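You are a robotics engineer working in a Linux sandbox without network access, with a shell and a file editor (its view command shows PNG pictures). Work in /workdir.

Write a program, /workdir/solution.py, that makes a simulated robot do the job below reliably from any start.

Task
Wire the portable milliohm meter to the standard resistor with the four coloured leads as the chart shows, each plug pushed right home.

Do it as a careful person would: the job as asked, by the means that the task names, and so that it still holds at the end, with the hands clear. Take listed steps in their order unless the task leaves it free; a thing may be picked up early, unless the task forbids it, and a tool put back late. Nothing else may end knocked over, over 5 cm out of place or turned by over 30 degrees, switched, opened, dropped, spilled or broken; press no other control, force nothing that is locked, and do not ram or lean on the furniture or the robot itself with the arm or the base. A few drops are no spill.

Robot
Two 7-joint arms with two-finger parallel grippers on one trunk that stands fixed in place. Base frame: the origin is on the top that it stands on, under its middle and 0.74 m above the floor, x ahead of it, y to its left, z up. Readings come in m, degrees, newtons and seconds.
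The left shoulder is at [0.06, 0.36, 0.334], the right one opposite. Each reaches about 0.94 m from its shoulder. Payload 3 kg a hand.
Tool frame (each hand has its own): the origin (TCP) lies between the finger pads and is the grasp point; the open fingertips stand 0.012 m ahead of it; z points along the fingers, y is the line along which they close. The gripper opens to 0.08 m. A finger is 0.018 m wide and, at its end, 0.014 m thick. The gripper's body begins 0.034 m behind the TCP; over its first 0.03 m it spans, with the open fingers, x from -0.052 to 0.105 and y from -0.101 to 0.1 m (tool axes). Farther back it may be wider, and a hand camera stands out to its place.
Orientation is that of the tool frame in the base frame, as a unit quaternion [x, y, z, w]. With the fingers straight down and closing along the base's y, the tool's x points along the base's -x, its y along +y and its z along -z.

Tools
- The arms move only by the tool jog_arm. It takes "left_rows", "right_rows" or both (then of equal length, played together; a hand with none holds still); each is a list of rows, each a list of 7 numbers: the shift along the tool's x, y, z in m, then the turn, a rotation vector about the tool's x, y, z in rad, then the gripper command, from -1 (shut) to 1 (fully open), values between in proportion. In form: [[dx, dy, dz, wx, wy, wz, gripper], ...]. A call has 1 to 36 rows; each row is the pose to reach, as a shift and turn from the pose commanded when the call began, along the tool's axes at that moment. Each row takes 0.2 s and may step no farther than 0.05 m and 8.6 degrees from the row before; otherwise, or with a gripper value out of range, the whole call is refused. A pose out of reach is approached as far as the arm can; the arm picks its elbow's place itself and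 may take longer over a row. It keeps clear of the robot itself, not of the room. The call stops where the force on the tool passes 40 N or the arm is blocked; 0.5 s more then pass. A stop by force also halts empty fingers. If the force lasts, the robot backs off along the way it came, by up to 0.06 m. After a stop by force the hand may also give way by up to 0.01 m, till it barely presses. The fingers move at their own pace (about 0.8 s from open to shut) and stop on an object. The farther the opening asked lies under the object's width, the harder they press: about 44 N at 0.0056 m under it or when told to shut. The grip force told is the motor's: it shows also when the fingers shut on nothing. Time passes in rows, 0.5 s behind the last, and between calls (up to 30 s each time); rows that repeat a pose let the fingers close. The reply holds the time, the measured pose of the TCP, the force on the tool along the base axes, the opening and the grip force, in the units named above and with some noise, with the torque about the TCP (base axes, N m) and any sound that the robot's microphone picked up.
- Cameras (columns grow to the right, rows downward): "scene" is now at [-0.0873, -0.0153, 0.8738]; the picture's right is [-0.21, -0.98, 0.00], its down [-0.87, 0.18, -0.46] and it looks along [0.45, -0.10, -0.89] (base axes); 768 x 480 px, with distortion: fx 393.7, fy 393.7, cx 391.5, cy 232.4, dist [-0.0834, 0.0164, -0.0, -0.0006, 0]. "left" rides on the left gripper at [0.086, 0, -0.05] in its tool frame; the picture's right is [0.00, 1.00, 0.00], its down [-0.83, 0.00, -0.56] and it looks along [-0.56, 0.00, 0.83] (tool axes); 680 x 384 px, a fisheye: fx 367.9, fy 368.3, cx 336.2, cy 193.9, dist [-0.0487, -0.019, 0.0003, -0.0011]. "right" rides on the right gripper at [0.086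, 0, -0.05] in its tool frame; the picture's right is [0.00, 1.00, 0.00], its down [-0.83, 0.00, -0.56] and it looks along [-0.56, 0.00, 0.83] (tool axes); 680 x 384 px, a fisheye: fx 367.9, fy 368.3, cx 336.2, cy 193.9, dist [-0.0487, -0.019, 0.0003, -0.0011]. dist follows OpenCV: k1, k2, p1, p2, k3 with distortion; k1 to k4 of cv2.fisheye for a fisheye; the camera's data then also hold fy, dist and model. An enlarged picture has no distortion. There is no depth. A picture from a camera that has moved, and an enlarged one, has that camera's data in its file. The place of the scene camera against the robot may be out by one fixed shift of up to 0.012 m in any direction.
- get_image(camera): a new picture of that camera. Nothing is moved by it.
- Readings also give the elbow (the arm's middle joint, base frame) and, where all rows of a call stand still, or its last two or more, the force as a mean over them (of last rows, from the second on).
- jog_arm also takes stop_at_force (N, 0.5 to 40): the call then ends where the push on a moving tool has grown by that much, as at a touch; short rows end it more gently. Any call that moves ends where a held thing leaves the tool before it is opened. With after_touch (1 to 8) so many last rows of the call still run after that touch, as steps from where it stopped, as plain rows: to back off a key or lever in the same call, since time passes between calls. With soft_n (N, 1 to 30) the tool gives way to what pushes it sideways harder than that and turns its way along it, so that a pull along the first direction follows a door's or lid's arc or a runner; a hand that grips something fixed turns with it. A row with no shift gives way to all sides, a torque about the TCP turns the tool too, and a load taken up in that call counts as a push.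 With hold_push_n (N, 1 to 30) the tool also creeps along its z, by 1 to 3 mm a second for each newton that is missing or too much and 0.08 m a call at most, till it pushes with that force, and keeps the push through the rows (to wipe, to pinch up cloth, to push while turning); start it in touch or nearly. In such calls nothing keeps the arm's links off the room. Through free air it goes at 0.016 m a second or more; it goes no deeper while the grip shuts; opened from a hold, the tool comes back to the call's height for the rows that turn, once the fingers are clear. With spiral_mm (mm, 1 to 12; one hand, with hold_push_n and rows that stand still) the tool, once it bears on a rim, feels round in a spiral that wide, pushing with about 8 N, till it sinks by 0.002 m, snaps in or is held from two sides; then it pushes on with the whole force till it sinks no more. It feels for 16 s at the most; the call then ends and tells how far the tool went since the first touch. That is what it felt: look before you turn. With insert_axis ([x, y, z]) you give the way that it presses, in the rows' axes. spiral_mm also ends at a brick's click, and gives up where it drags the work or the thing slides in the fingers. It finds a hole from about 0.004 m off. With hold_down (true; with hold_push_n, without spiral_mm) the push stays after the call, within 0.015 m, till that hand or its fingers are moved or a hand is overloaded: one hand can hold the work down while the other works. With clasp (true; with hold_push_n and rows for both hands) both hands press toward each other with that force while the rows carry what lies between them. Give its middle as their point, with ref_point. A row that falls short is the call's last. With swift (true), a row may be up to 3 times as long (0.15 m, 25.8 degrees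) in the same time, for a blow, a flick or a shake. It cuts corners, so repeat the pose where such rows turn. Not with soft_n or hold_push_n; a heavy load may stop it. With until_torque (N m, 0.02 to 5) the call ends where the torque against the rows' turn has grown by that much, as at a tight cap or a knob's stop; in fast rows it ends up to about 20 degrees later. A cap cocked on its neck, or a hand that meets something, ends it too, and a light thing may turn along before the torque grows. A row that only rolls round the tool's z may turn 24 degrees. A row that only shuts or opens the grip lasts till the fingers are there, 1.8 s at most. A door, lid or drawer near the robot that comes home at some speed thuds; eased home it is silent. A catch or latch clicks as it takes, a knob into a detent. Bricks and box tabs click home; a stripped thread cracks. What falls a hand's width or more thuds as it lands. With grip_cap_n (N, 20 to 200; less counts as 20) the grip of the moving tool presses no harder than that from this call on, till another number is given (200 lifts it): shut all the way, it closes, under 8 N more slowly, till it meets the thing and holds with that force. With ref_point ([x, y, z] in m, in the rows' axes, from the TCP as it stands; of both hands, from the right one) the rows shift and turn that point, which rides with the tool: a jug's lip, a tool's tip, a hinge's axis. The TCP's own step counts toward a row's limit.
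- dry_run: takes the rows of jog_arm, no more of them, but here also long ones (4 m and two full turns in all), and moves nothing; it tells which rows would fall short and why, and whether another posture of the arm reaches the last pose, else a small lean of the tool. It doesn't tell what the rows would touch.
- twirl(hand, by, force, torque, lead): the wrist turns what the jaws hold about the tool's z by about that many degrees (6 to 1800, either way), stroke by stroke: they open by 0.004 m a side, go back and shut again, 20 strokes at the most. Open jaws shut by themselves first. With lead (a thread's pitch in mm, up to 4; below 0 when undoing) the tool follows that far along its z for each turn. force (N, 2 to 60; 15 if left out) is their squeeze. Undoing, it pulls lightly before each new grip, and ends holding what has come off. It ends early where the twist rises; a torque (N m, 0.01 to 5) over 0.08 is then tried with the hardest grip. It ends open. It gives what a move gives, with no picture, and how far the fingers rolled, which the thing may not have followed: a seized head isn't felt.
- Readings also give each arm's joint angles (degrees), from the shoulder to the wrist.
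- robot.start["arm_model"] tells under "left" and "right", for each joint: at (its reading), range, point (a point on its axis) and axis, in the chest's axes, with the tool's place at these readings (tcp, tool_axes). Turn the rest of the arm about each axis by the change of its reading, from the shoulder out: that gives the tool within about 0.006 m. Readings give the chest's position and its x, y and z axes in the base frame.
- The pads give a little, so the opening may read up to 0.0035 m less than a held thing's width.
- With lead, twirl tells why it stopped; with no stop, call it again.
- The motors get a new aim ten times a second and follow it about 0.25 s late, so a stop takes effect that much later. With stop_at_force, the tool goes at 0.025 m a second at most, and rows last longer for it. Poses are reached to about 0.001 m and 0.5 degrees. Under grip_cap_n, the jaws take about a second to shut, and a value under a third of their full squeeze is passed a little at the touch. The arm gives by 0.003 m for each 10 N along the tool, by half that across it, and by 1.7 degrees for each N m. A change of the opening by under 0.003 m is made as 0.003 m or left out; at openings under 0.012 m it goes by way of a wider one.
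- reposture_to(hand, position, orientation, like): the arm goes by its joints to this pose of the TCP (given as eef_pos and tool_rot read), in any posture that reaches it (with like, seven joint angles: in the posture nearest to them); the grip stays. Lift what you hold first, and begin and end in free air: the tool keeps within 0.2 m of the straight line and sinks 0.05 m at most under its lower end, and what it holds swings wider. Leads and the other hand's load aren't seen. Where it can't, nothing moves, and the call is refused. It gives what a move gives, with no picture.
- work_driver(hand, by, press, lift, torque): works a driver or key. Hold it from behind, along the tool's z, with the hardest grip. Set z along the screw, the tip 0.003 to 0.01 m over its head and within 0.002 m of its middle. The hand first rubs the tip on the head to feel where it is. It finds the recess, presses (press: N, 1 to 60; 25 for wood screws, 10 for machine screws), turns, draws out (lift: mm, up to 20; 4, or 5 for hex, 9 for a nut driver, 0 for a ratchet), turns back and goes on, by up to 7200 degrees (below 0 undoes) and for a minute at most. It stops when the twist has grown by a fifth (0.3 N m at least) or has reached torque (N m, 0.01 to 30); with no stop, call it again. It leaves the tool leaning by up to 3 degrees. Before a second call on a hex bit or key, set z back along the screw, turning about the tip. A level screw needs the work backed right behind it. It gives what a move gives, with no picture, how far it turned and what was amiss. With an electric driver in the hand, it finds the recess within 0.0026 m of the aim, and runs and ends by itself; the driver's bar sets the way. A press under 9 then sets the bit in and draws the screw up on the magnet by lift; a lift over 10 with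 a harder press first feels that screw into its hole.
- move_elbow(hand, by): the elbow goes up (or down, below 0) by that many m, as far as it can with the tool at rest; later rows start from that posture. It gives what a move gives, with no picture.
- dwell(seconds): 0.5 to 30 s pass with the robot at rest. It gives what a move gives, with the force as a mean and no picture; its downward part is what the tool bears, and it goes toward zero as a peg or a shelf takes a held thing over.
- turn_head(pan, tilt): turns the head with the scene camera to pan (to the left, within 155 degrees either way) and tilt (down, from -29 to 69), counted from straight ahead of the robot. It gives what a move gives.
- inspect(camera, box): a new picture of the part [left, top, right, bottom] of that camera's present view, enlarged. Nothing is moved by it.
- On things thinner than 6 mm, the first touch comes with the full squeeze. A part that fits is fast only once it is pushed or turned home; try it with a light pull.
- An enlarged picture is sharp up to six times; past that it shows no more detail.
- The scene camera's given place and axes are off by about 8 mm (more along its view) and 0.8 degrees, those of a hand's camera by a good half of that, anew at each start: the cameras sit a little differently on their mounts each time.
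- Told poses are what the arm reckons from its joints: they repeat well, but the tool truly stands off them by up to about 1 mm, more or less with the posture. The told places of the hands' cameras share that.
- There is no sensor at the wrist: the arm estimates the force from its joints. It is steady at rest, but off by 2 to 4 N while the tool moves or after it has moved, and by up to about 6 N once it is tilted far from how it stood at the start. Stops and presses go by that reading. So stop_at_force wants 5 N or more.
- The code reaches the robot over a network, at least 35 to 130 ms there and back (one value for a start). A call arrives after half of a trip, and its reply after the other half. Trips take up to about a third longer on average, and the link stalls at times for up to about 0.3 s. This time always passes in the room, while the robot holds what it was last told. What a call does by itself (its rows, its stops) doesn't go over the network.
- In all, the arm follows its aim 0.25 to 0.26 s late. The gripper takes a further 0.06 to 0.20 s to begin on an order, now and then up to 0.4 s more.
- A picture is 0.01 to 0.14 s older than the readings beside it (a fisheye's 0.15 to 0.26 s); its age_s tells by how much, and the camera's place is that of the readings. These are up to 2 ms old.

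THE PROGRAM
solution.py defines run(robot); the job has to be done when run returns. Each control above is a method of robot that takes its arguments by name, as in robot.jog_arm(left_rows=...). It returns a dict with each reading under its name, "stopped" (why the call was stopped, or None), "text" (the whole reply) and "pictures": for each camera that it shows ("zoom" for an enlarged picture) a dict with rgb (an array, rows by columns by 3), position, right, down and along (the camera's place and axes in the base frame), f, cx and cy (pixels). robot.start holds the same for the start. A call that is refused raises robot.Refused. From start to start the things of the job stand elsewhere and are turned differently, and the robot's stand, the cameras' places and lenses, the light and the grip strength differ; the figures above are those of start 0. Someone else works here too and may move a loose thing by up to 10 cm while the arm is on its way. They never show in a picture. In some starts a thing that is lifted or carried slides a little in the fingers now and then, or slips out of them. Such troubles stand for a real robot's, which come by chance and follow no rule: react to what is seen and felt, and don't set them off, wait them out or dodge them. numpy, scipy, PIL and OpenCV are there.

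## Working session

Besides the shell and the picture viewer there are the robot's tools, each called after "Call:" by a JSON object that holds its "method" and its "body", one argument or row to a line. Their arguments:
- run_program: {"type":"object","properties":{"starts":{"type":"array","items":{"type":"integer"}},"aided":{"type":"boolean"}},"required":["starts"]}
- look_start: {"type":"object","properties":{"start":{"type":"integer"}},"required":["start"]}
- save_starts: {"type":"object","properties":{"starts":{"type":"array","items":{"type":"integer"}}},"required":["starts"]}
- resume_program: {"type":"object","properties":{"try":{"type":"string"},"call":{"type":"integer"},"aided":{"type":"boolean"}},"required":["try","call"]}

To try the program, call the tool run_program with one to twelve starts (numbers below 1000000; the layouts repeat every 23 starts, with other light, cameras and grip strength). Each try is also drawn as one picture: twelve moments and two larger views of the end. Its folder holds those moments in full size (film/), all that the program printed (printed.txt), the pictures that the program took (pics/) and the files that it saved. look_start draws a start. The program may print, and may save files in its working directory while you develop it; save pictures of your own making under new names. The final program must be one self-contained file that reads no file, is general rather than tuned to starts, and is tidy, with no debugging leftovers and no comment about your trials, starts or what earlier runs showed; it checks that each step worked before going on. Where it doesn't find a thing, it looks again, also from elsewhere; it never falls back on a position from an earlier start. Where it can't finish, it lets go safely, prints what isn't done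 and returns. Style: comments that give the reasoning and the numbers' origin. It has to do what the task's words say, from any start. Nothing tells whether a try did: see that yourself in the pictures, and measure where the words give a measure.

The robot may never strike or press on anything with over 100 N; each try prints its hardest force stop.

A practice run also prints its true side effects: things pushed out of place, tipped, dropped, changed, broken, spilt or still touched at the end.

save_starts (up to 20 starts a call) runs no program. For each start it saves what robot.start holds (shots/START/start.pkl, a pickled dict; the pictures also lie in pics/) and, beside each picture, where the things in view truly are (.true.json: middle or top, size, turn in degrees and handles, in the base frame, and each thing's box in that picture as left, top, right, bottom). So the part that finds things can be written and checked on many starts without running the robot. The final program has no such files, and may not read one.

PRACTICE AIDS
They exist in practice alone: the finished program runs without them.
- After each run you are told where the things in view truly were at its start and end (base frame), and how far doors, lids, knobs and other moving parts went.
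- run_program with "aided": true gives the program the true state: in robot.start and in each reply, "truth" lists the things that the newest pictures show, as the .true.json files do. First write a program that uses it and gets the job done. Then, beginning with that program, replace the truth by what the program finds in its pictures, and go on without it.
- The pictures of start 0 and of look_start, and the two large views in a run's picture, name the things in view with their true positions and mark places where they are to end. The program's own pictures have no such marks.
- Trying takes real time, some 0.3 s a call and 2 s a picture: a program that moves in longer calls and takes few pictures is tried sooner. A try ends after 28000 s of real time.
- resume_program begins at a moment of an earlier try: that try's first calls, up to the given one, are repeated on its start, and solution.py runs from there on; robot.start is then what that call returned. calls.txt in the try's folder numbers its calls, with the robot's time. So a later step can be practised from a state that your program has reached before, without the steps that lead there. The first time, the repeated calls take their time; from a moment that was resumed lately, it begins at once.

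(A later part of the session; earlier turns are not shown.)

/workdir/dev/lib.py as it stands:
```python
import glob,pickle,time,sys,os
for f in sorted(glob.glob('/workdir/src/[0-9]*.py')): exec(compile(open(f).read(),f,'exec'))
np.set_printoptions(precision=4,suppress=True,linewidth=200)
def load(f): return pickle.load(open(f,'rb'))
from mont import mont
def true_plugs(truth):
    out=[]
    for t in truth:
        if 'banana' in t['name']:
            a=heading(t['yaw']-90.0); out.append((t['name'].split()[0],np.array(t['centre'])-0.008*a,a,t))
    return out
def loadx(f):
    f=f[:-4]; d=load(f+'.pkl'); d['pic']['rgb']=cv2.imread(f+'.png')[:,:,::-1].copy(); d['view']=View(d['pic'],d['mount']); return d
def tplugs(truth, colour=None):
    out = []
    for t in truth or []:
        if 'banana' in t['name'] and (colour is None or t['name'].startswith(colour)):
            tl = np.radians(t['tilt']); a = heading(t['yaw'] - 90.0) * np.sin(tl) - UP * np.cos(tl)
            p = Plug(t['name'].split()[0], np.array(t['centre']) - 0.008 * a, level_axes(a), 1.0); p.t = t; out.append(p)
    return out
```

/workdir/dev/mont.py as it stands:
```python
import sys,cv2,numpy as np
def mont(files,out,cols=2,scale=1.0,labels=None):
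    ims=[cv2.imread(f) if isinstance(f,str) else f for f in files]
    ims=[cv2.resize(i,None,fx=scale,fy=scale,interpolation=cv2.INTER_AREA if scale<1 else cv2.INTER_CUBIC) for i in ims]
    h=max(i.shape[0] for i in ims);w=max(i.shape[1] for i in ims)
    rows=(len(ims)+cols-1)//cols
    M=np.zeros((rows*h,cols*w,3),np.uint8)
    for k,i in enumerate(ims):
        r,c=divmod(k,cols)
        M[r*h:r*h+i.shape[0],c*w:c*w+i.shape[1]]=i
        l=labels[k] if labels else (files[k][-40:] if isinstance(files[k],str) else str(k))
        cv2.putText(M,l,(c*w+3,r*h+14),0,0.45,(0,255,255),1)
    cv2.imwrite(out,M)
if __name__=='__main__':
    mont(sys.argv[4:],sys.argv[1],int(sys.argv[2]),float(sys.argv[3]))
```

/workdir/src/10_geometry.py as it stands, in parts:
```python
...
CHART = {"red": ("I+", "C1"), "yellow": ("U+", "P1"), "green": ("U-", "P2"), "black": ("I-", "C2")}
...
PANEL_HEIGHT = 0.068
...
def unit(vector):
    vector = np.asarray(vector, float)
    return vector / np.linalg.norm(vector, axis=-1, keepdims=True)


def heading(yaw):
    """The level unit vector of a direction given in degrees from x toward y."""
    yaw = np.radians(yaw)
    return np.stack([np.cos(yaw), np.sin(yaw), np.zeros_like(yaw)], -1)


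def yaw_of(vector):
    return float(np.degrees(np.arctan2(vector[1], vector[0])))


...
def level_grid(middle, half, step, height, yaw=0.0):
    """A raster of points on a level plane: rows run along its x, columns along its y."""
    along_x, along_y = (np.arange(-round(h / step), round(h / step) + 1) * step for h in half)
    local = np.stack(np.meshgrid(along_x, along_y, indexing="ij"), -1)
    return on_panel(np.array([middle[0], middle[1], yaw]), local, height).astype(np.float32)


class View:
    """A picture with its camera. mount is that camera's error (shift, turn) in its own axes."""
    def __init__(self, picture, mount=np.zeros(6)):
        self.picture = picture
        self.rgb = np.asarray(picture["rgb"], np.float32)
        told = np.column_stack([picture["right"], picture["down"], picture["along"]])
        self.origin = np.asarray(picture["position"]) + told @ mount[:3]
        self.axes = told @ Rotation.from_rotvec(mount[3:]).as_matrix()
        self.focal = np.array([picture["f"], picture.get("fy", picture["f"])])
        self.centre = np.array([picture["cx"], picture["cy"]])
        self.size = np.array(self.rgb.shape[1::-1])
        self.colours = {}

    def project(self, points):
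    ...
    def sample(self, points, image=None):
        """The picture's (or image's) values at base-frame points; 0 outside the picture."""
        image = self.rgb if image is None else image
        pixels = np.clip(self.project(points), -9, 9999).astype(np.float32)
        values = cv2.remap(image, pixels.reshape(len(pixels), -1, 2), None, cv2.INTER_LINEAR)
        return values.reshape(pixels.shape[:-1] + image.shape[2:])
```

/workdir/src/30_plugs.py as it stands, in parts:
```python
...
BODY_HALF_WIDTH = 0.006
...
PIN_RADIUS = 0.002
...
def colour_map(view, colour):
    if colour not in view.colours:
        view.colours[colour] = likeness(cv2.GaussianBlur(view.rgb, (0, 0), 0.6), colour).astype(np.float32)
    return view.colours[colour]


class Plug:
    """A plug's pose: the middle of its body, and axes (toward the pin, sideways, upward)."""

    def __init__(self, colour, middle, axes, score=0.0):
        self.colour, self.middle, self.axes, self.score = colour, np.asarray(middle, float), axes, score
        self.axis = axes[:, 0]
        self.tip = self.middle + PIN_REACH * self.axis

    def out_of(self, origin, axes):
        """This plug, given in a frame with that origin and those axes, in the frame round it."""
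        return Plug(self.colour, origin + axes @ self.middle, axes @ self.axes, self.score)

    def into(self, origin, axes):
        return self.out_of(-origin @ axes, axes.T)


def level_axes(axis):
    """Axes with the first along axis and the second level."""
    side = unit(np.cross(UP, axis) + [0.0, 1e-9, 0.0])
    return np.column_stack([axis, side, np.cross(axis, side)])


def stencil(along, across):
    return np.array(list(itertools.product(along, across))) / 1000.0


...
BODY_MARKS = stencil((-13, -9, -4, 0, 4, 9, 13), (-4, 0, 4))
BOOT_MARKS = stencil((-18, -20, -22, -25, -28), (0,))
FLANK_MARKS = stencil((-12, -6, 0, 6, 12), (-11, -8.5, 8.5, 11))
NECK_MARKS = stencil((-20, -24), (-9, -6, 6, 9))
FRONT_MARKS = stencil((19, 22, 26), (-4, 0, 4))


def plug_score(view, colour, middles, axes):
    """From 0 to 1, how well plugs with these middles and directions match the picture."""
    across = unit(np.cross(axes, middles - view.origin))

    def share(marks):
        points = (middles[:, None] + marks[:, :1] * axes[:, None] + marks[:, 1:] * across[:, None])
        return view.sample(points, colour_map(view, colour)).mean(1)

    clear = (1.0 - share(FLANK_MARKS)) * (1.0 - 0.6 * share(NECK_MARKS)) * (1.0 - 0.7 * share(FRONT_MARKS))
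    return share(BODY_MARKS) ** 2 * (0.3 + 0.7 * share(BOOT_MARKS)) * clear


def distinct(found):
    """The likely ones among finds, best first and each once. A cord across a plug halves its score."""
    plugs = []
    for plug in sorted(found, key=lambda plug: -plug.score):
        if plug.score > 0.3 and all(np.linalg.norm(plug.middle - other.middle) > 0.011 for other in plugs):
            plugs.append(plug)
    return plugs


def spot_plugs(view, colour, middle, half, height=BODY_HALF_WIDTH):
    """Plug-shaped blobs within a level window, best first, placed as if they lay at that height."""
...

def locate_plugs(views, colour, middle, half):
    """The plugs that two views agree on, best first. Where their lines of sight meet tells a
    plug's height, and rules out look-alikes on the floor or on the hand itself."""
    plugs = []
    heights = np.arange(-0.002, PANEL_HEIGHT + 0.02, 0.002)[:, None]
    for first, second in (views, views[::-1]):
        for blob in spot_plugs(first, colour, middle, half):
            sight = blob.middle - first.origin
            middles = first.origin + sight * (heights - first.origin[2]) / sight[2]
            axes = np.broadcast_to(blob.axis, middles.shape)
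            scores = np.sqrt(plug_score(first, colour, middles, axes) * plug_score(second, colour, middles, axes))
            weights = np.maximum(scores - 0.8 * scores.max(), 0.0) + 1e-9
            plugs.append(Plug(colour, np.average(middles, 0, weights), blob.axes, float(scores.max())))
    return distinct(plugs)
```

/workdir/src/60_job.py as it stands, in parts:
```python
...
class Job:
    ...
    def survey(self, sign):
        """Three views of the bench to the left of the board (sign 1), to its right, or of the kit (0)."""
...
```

```bash
cd /workdir; python3 - <<'E'
p='src/30_plugs.py'; s=open(p).read()
a=s.index('def locate_plugs')
s=s[:a]+'''def locate_plugs(views, colour, middle, half):
    """The plugs that two or more views agree on, best first. Where the lines of sight meet tells a
    plug's height, and rules out look-alikes on the floor or on the hand itself."""
    plugs = []
    heights = np.arange(-0.004, PANEL_HEIGHT + 0.02, 0.002)[:, None]
    for view in views:
        for blob in spot_plugs(view, colour, middle, half):
            sight = blob.middle - view.origin
            middles = view.origin + sight * (heights - view.origin[2]) / sight[2]
            scores = np.sort([plug_score(other, colour, middles, np.broadcast_to(blob.axis, middles.shape))
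                              for other in views], 0)
            total = scores.sum(0)
            weights = np.maximum(total - 0.9 * total.max(), 0.0) + 1e-9
            agreement = float(np.sqrt(scores[-2:, total.argmax()].prod()))
            plugs.append(Plug(colour, np.average(middles, 0, weights), blob.axes, agreement))
    return distinct(plugs)
'''
open(p,'w').write(s)
E
cat > dev/t13.py <<'E'
from lib import *
E=[];t0=time.time();n=0
for r in sorted(glob.glob(sys.argv[1])):
    fs=sorted(glob.glob(r+'/x*survey.png'))
    for k in range(0,len(fs)-2,3):
        D=[loadx(f) for f in fs[k:k+3]]; V=[d['view'] for d in D]; n+=1
        v=V[0]; mid=v.origin-v.axes[:,2]*v.origin[2]/v.axes[2,2]-[0.05,0,0]
        T=[]
        for d in D:
            for t in tplugs(d['truth']):
                if not any(np.linalg.norm(np.subtract(t.t['centre'],u.t['centre']))<0.006 for u in T): T.append(t)
        found=set()
        for c in CHART:
            for p in locate_plugs(V,c,mid,(0.27,0.33)):
                cen=p.middle+0.008*p.axis
                t=min([t for t in T if t.colour==c],key=lambda t:np.linalg.norm(t.t['centre']-cen),default=None)
                if t is not None and np.linalg.norm(t.t['centre']-cen)<0.010: E.append([*(cen-t.t['centre'])*1000,p.score]); found.add(id(t))
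                else: print('FALSE',fs[k],c,p.middle.round(3),round(yaw_of(-p.axis)),'%.2f'%p.score,t and (t.t['centre'],t.t['tilt']))
        for t in T:
            if id(t) not in found and t.t['tilt']>10 and abs(t.middle[1]-mid[1])<0.33: print('MISS',fs[k],t.colour,t.t['centre'],t.t['tilt'])
E=np.array(E); print(len(E),E.mean(0),E.std(0),np.abs(E).max(0),np.percentile(E[:,3],[0,5,20,50]),(time.time()-t0)/n)
E
cd dev; python3 t13.py '../runs/012*'
```

```text
FALSE ../runs/012_start0/x250_left_survey.png black [0.376 0.151 0.026] 170 0.31 ([0.282, -0.017, 0.075], 0)
FALSE ../runs/012_start0/x283_left_survey.png red [0.283 0.112 0.086] 70 0.44 ([0.282, 0.117, 0.075], 0)
FALSE ../runs/012_start0/x283_left_survey.png red [0.291 0.126 0.085] -130 0.33 ([0.282, 0.117, 0.075], 0)
FALSE ../runs/012_start0/x283_left_survey.png black [0.266 0.152 0.023] 10 0.34 ([0.282, -0.017, 0.075], 0)
MISS ../runs/012_start10/x076_left_survey.png yellow [0.24, 0.066, 0.074] 90
FALSE ../runs/012_start10/x118_left_survey.png black [0.521 0.312 0.006] 100 0.56 ([0.202, -0.427, 0.006], 90)
FALSE ../runs/012_start10/x125_right_survey.png black [ 0.507 -0.216  0.012] 40 0.32 ([0.202, -0.427, 0.006], 90)
FALSE ../runs/012_start10/x134_right_survey.png black [ 0.51  -0.209  0.008] 50 0.41 ([0.202, -0.427, 0.006], 90)
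FALSE ../runs/012_start10/x134_right_survey.png black [ 0.513 -0.199 -0.002] 30 0.32 ([0.202, -0.427, 0.006], 90)
FALSE ../runs/012_start10/x143_right_survey.png black [ 0.51  -0.216  0.025] -150 0.39 ([0.202, -0.427, 0.006], 90)
FALSE ../runs/012_start10/x143_right_survey.png black [ 0.519 -0.209  0.018] -160 0.31 ([0.202, -0.427, 0.006], 90)
FALSE ../runs/012_start10/x152_right_survey.png black [ 0.507 -0.21   0.009] 40 0.46 ([0.202, -0.427, 0.006], 90)
FALSE ../runs/012_start10/x161_right_survey.png black [ 0.513 -0.204  0.002] 30 0.38 ([0.202, -0.427, 0.006], 90)
FALSE ../runs/012_start10/x161_right_survey.png black [ 0.51  -0.214  0.011] 40 0.36 ([0.202, -0.427, 0.006], 90)
FALSE ../runs/012_start10/x170_right_survey.png black [ 0.507 -0.215  0.01 ] 40 0.33 ([0.202, -0.427, 0.006], 90)
FALSE ../runs/012_start10/x179_left_survey.png black [ 0.522  0.309 -0.001] 100 0.52 ([0.202, -0.427, 0.006], 90)
FALSE ../runs/012_start10/x213_left_survey.png black [0.198 0.14  0.016] -120 0.38 ([0.202, -0.427, 0.006], 90)
FALSE ../runs/012_start13/x203_right_survey.png green [ 0.291 -0.208  0.083] 90 0.33 ([0.289, -0.2, 0.075], 0)
FALSE ../runs/012_start13/x238_left_survey.png black [0.372 0.148 0.015] 170 0.35 ([0.282, -0.018, 0.075], 0)
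FALSE ../runs/012_start13/x271_left_survey.png red [0.289 0.126 0.085] -130 0.31 ([0.282, 0.117, 0.075], 0)
FALSE ../runs/012_start13/x280_left_survey.png red [0.284 0.125 0.08 ] -100 0.52 ([0.282, 0.117, 0.075], 0)
FALSE ../runs/012_start4/x085_right_survey.png black [ 0.507 -0.759  0.029] 160 0.34 ([0.211, -0.555, 0.006], 90)
FALSE ../runs/012_start4/x175_right_survey.png green [ 0.289 -0.305  0.083] 90 0.35 ([0.289, -0.3, 0.075], 0)
FALSE ../runs/012_start4/x290_left_survey.png red [0.279 0.008 0.062] -110 0.69 ([0.282, 0.017, 0.075], 1)
FALSE ../runs/012_start6/x026_left_survey.png black [0.257 0.095 0.012] 10 0.32 ([0.233, -0.461, 0.006], 90)
FALSE ../runs/012_start6/x026_left_survey.png black [0.372 0.1   0.019] 170 0.31 ([0.233, -0.461, 0.006], 90)
FALSE ../runs/012_start6/x100_left_survey.png black [0.371 0.102 0.025] 170 0.40 ([0.233, -0.461, 0.006], 90)
FALSE ../runs/012_start6/x100_left_survey.png black [0.257 0.099 0.023] 10 0.32 ([0.233, -0.461, 0.006], 90)
FALSE ../runs/012_start6/x215_right_survey.png green [ 0.292 -0.256  0.081] 100 0.44 ([0.289, -0.25, 0.075], 0)
FALSE ../runs/012_start6/x283_left_survey.png red [0.284 0.075 0.087] -120 0.41 ([0.282, 0.067, 0.075], 0)
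MISS ../runs/012_start9/x059_left_survey.png red [0.301, 0.287, 0.006] 90
MISS ../runs/012_start9/x075_left_survey.png red [0.301, 0.287, 0.006] 90
FALSE ../runs/012_start9/x150_right_survey.png green [ 0.268 -0.208  0.061] 160 0.35 ([0.289, -0.25, 0.075], 0)
FALSE ../runs/012_start9/x216_right_survey.png green [ 0.29  -0.254  0.084] 100 0.48 ([0.289, -0.25, 0.075], 0)
MISS ../runs/012_start9/x305_left_survey.png red [0.518, 0.147, 0.006] 87
FALSE ../runs/012_start9/x319_left_survey.png black [ 0.38  -0.273  0.06 ] 90 0.36 ([0.347, -0.25, 0.075], 0)
FALSE ../runs/012_start9/x319_left_survey.png black [ 0.38  -0.149  0.065] -80 0.31 ([0.347, -0.25, 0.075], 0)
MISS ../runs/012_start9/x319_left_survey.png red [0.518, 0.147, 0.006] 87
202 [-0.7413  0.0097 -0.7585  0.798 ] [2.2516 2.0947 3.3892 0.1418] [7.3062 8.8599 9.663  0.9991] [0.3089 0.5589 0.6878 0.8106] 0.2565806851242528
```

```bash
cd /workdir; python3 dev/mont.py /tmp/m.png 3 0.75 runs/012_start10/x0{76,78,80}_left_survey.png runs/012_start9/x0{59,61,63}_left_survey.png runs/012_start9/x30{5,7,9}_left_survey.png runs/012_start9/x3{19,21,23}_left_survey.png
```

```text
(no output)
```

View /tmp/m.png

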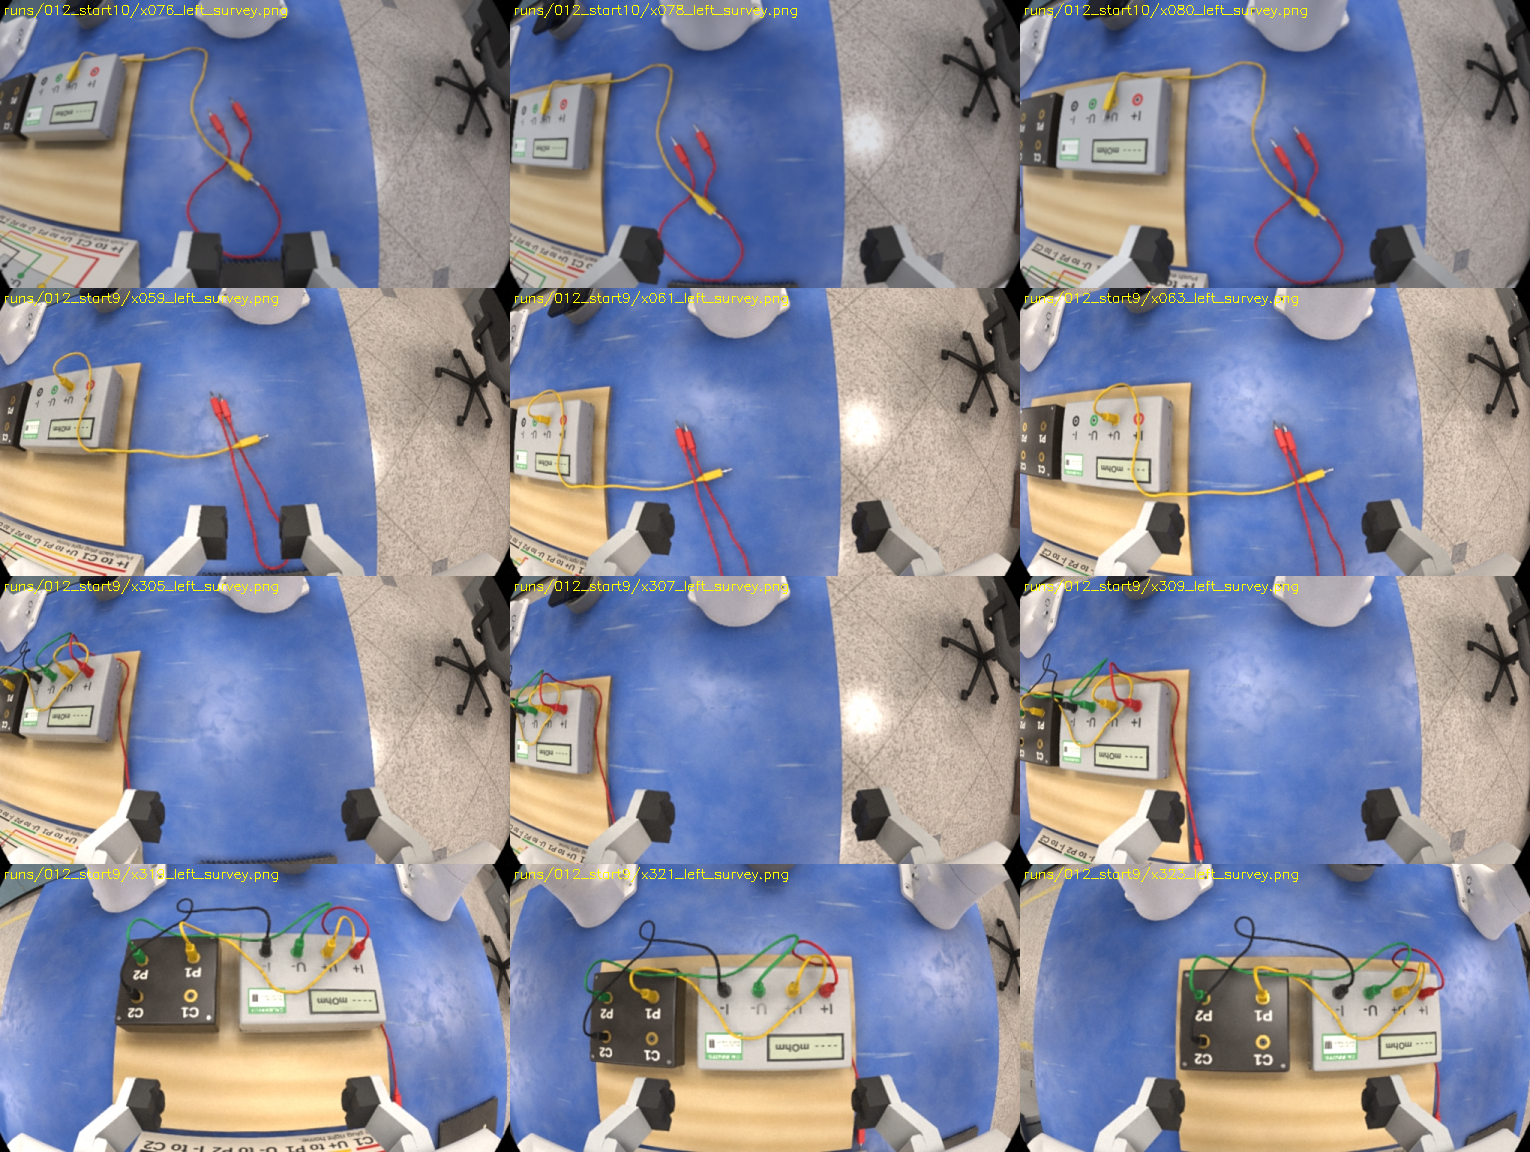

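```bash
cd /workdir; python3 - <<'E'
p='src/30_plugs.py'; s=open(p).read()
a=s.index('def plug_score'); b=s.index('def distinct')
s=s[:a]+'''def shares(view, colour, middles, axes, *stencils):
    """For each stencil, laid on these middles and directions: how much of it shows that colour."""
    frames = np.stack([axes, unit(np.cross(axes, middles - view.origin))], 1)
    return [view.sample(middles[:, None] + marks @ frames, colour_map(view, colour)).mean(1) for marks in stencils]


def plug_score(view, colour, middles, axes):
    """From 0 to 1, how well plugs with these middles and directions match the picture."""
    body, boot, flank, neck, front = shares(view, colour, middles, axes,
                                            BODY_MARKS, BOOT_MARKS, FLANK_MARKS, NECK_MARKS, FRONT_MARKS)
    return body ** 2 * (0.3 + 0.7 * boot) * (1.0 - flank) * (1.0 - 0.6 * neck) * (1.0 - 0.7 * front)


'''+s[b:]
s=s.replace("FRONT_MARKS = stencil((19, 22, 26), (-4, 0, 4))\n","FRONT_MARKS = stencil((19, 22, 26), (-4, 0, 4))\nCORD_MARKS = stencil(range(-15, 16, 3), (0,))\n")
s=s.replace('''    """A plug's pose: the middle of its body, and axes (toward the pin, sideways, upward)."""
''','''    """A plug's pose: the middle of its body, and axes (toward the pin, sideways, upward)."""

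    # What the opening reads with this alone between the fingers; the pads give a little.
    PINCHED = (0.0098, 0.0125)
''')
s=s.replace('''def level_axes(axis):''','''class Cord(Plug):
    """A straight piece of cord, given as a plug that would lie in its place."""

    PINCHED = (0.001, 0.005)


def level_axes(axis):''')
s+='''

def locate_cords(views, colour, middle, half):
    """Straight pieces of a cord, about 3 cm apart, that most of the views show lying on the bench top."""
    grid = level_grid(middle, half, 0.0015, PIN_RADIUS)
    seen = cv2.GaussianBlur(np.median([view.sample(grid, colour_map(view, colour)) for view in views], 0), (0, 0), 1.0)
    axes = heading(np.arange(0.0, 180.0, 6.0))
    cords = []
    for seed in grid[(seen > 0.3) & (seen == cv2.dilate(seen, np.ones((21, 21))))]:
        line, flank = np.median([shares(view, colour, np.broadcast_to(seed, axes.shape), axes, CORD_MARKS, FLANK_MARKS)
                                 for view in views], 0)
        scores = line - 4.0 * flank
        cords.append(Cord(colour, (*seed[:2], BODY_HALF_WIDTH), level_axes(axes[scores.argmax()]), float(scores.max())))
    return distinct(cords)
'''
open(p,'w').write(s)
E
cat > dev/t14.py <<'E'
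from lib import *
ims=[]
for r,ks in (('0',(0,2)),('4',(0,4)),('9',(1,3)),('10',(4,)),('13',(2,)),('6',(2,))):
    fs=sorted(glob.glob('../runs/012_start'+r+'/x*survey.png'))
    for k in ks:
        D=[loadx(f) for f in fs[3*k:3*k+3]]; V=[d['view'] for d in D]
        v=V[0]; mid=v.origin-v.axes[:,2]*v.origin[2]/v.axes[2,2]-[0.05,0,0]
        im=v.rgb[:,:,::-1].astype(np.uint8).copy(); t0=time.time()
        for c,col in zip(CHART,((255,0,255),(0,128,255),(0,255,0),(255,255,255))):
            for p in locate_cords(V,c,mid,(0.27,0.33)):
                a,b=v.project([p.middle+0.012*p.axes[:,1],p.middle-0.012*p.axes[:,1]]).round().astype(int); cv2.line(im,tuple(map(int,a)),tuple(map(int,b)),col,1+(p.score>0.6))
        ims.append(im); print(time.time()-t0)
mont(ims,'/tmp/m.png',3,0.8)
E
cd dev; python3 t14.py
```

```text
0.23410391807556152
0.20137524604797363
0.34746789932250977
1.8367393016815186
0.2869417667388916
0.23923492431640625
1.786238670349121
0.18578195571899414
0.33791065216064453
```

View /tmp/m.png

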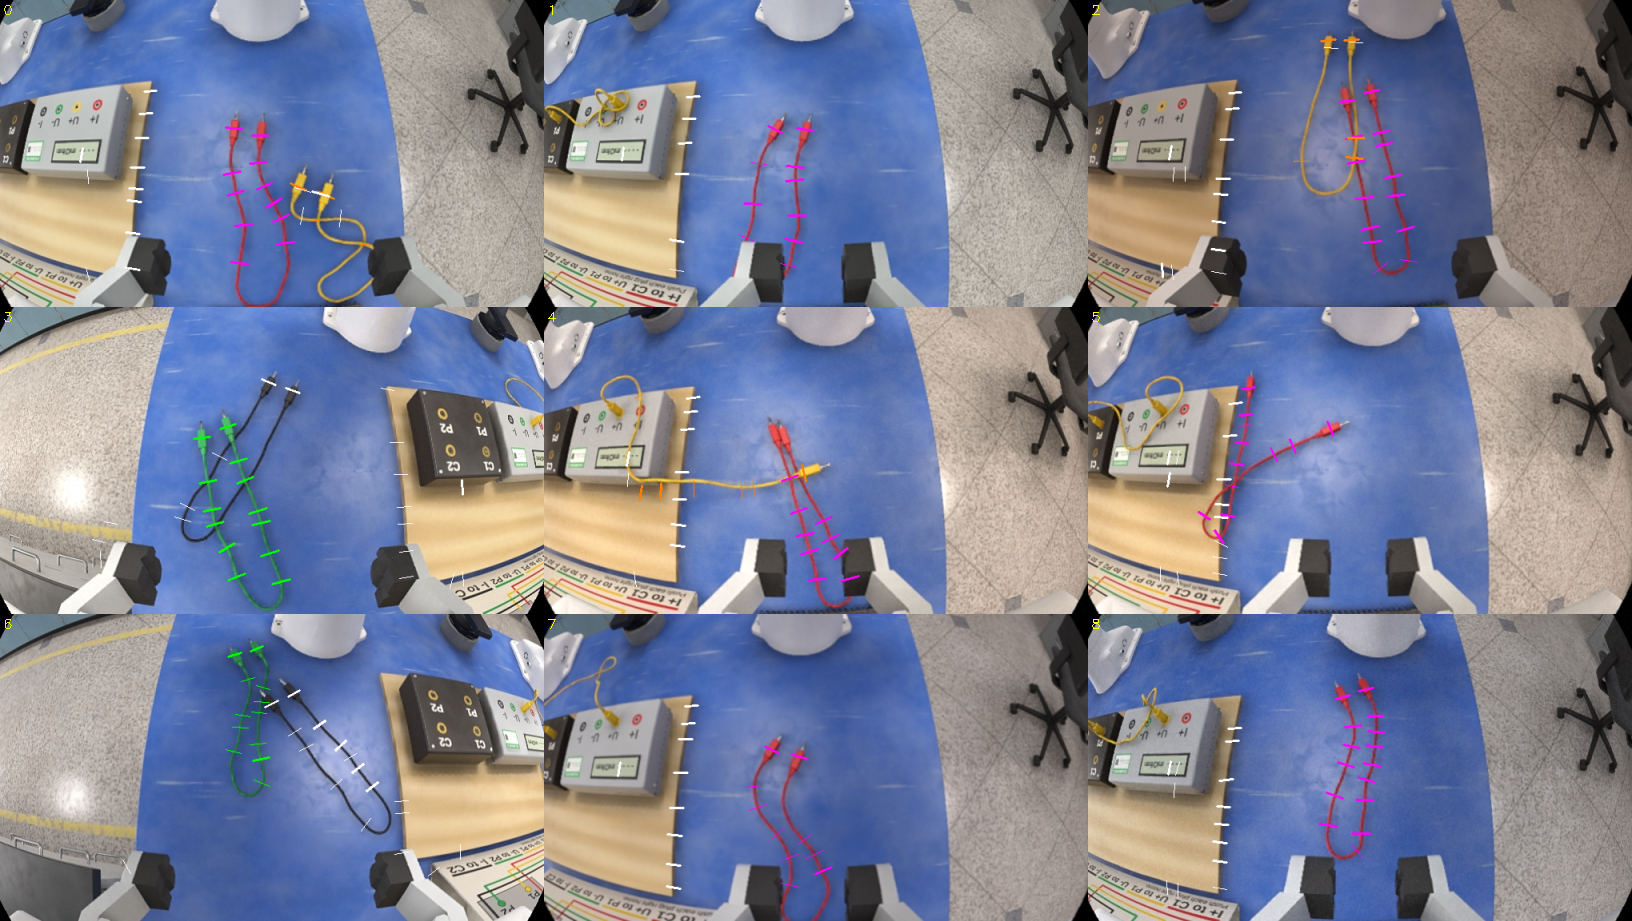

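```bash
cd /workdir; python3 - <<'E'
p='src/30_plugs.py'; s=open(p).read()
a=s.index('def locate_cords')
s=s[:a]+'''def locate_cords(views, colour, middle, half):
    """Straight pieces of a cord, about 3 cm apart, that most of the views show lying on the bench top."""
    # A cord is only three pixels wide and takes on the bench's colour, unless the picture is sharpened.
    views = [View({**view.picture, "rgb": np.clip(1.5 * view.rgb - 0.5 * cv2.blur(view.rgb, (7, 7)), 1, 255)}, view.mount)
             for view in views]
    grid = level_grid(middle, half, 0.0015, PIN_RADIUS)
    seen = cv2.GaussianBlur(np.median([view.sample(grid, colour_map(view, colour)) for view in views], 0), (0, 0), 1.0)
    axes = heading(np.arange(0.0, 180.0, 6.0))
    cords = []
    for seed in grid[(seen > 0.3) & (seen < 0.97) & (seen == cv2.dilate(seen, np.ones((21, 21))))]:
        line, flank = np.median([shares(view, colour, np.broadcast_to(seed, axes.shape), axes, CORD_MARKS, FLANK_MARKS)
                                 for view in views], 0)
        scores = line - 4.0 * flank
        cords.append(Cord(colour, (*seed[:2], BODY_HALF_WIDTH), level_axes(axes[scores.argmax()]), float(scores.max())))
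    return distinct(cords)
'''
open(p,'w').write(s)
p='src/10_geometry.py'; s=open(p).read()
s=s.replace("        self.picture = picture\n","        self.picture, self.mount = picture, mount\n")
open(p,'w').write(s)
E
cd dev; python3 t14.py
```

```text
0.3000986576080322
0.22762846946716309
0.22896218299865723
0.22519755363464355
0.24891257286071777
0.2265305519104004
0.23810911178588867
0.2362961769104004
0.21225452423095703
```

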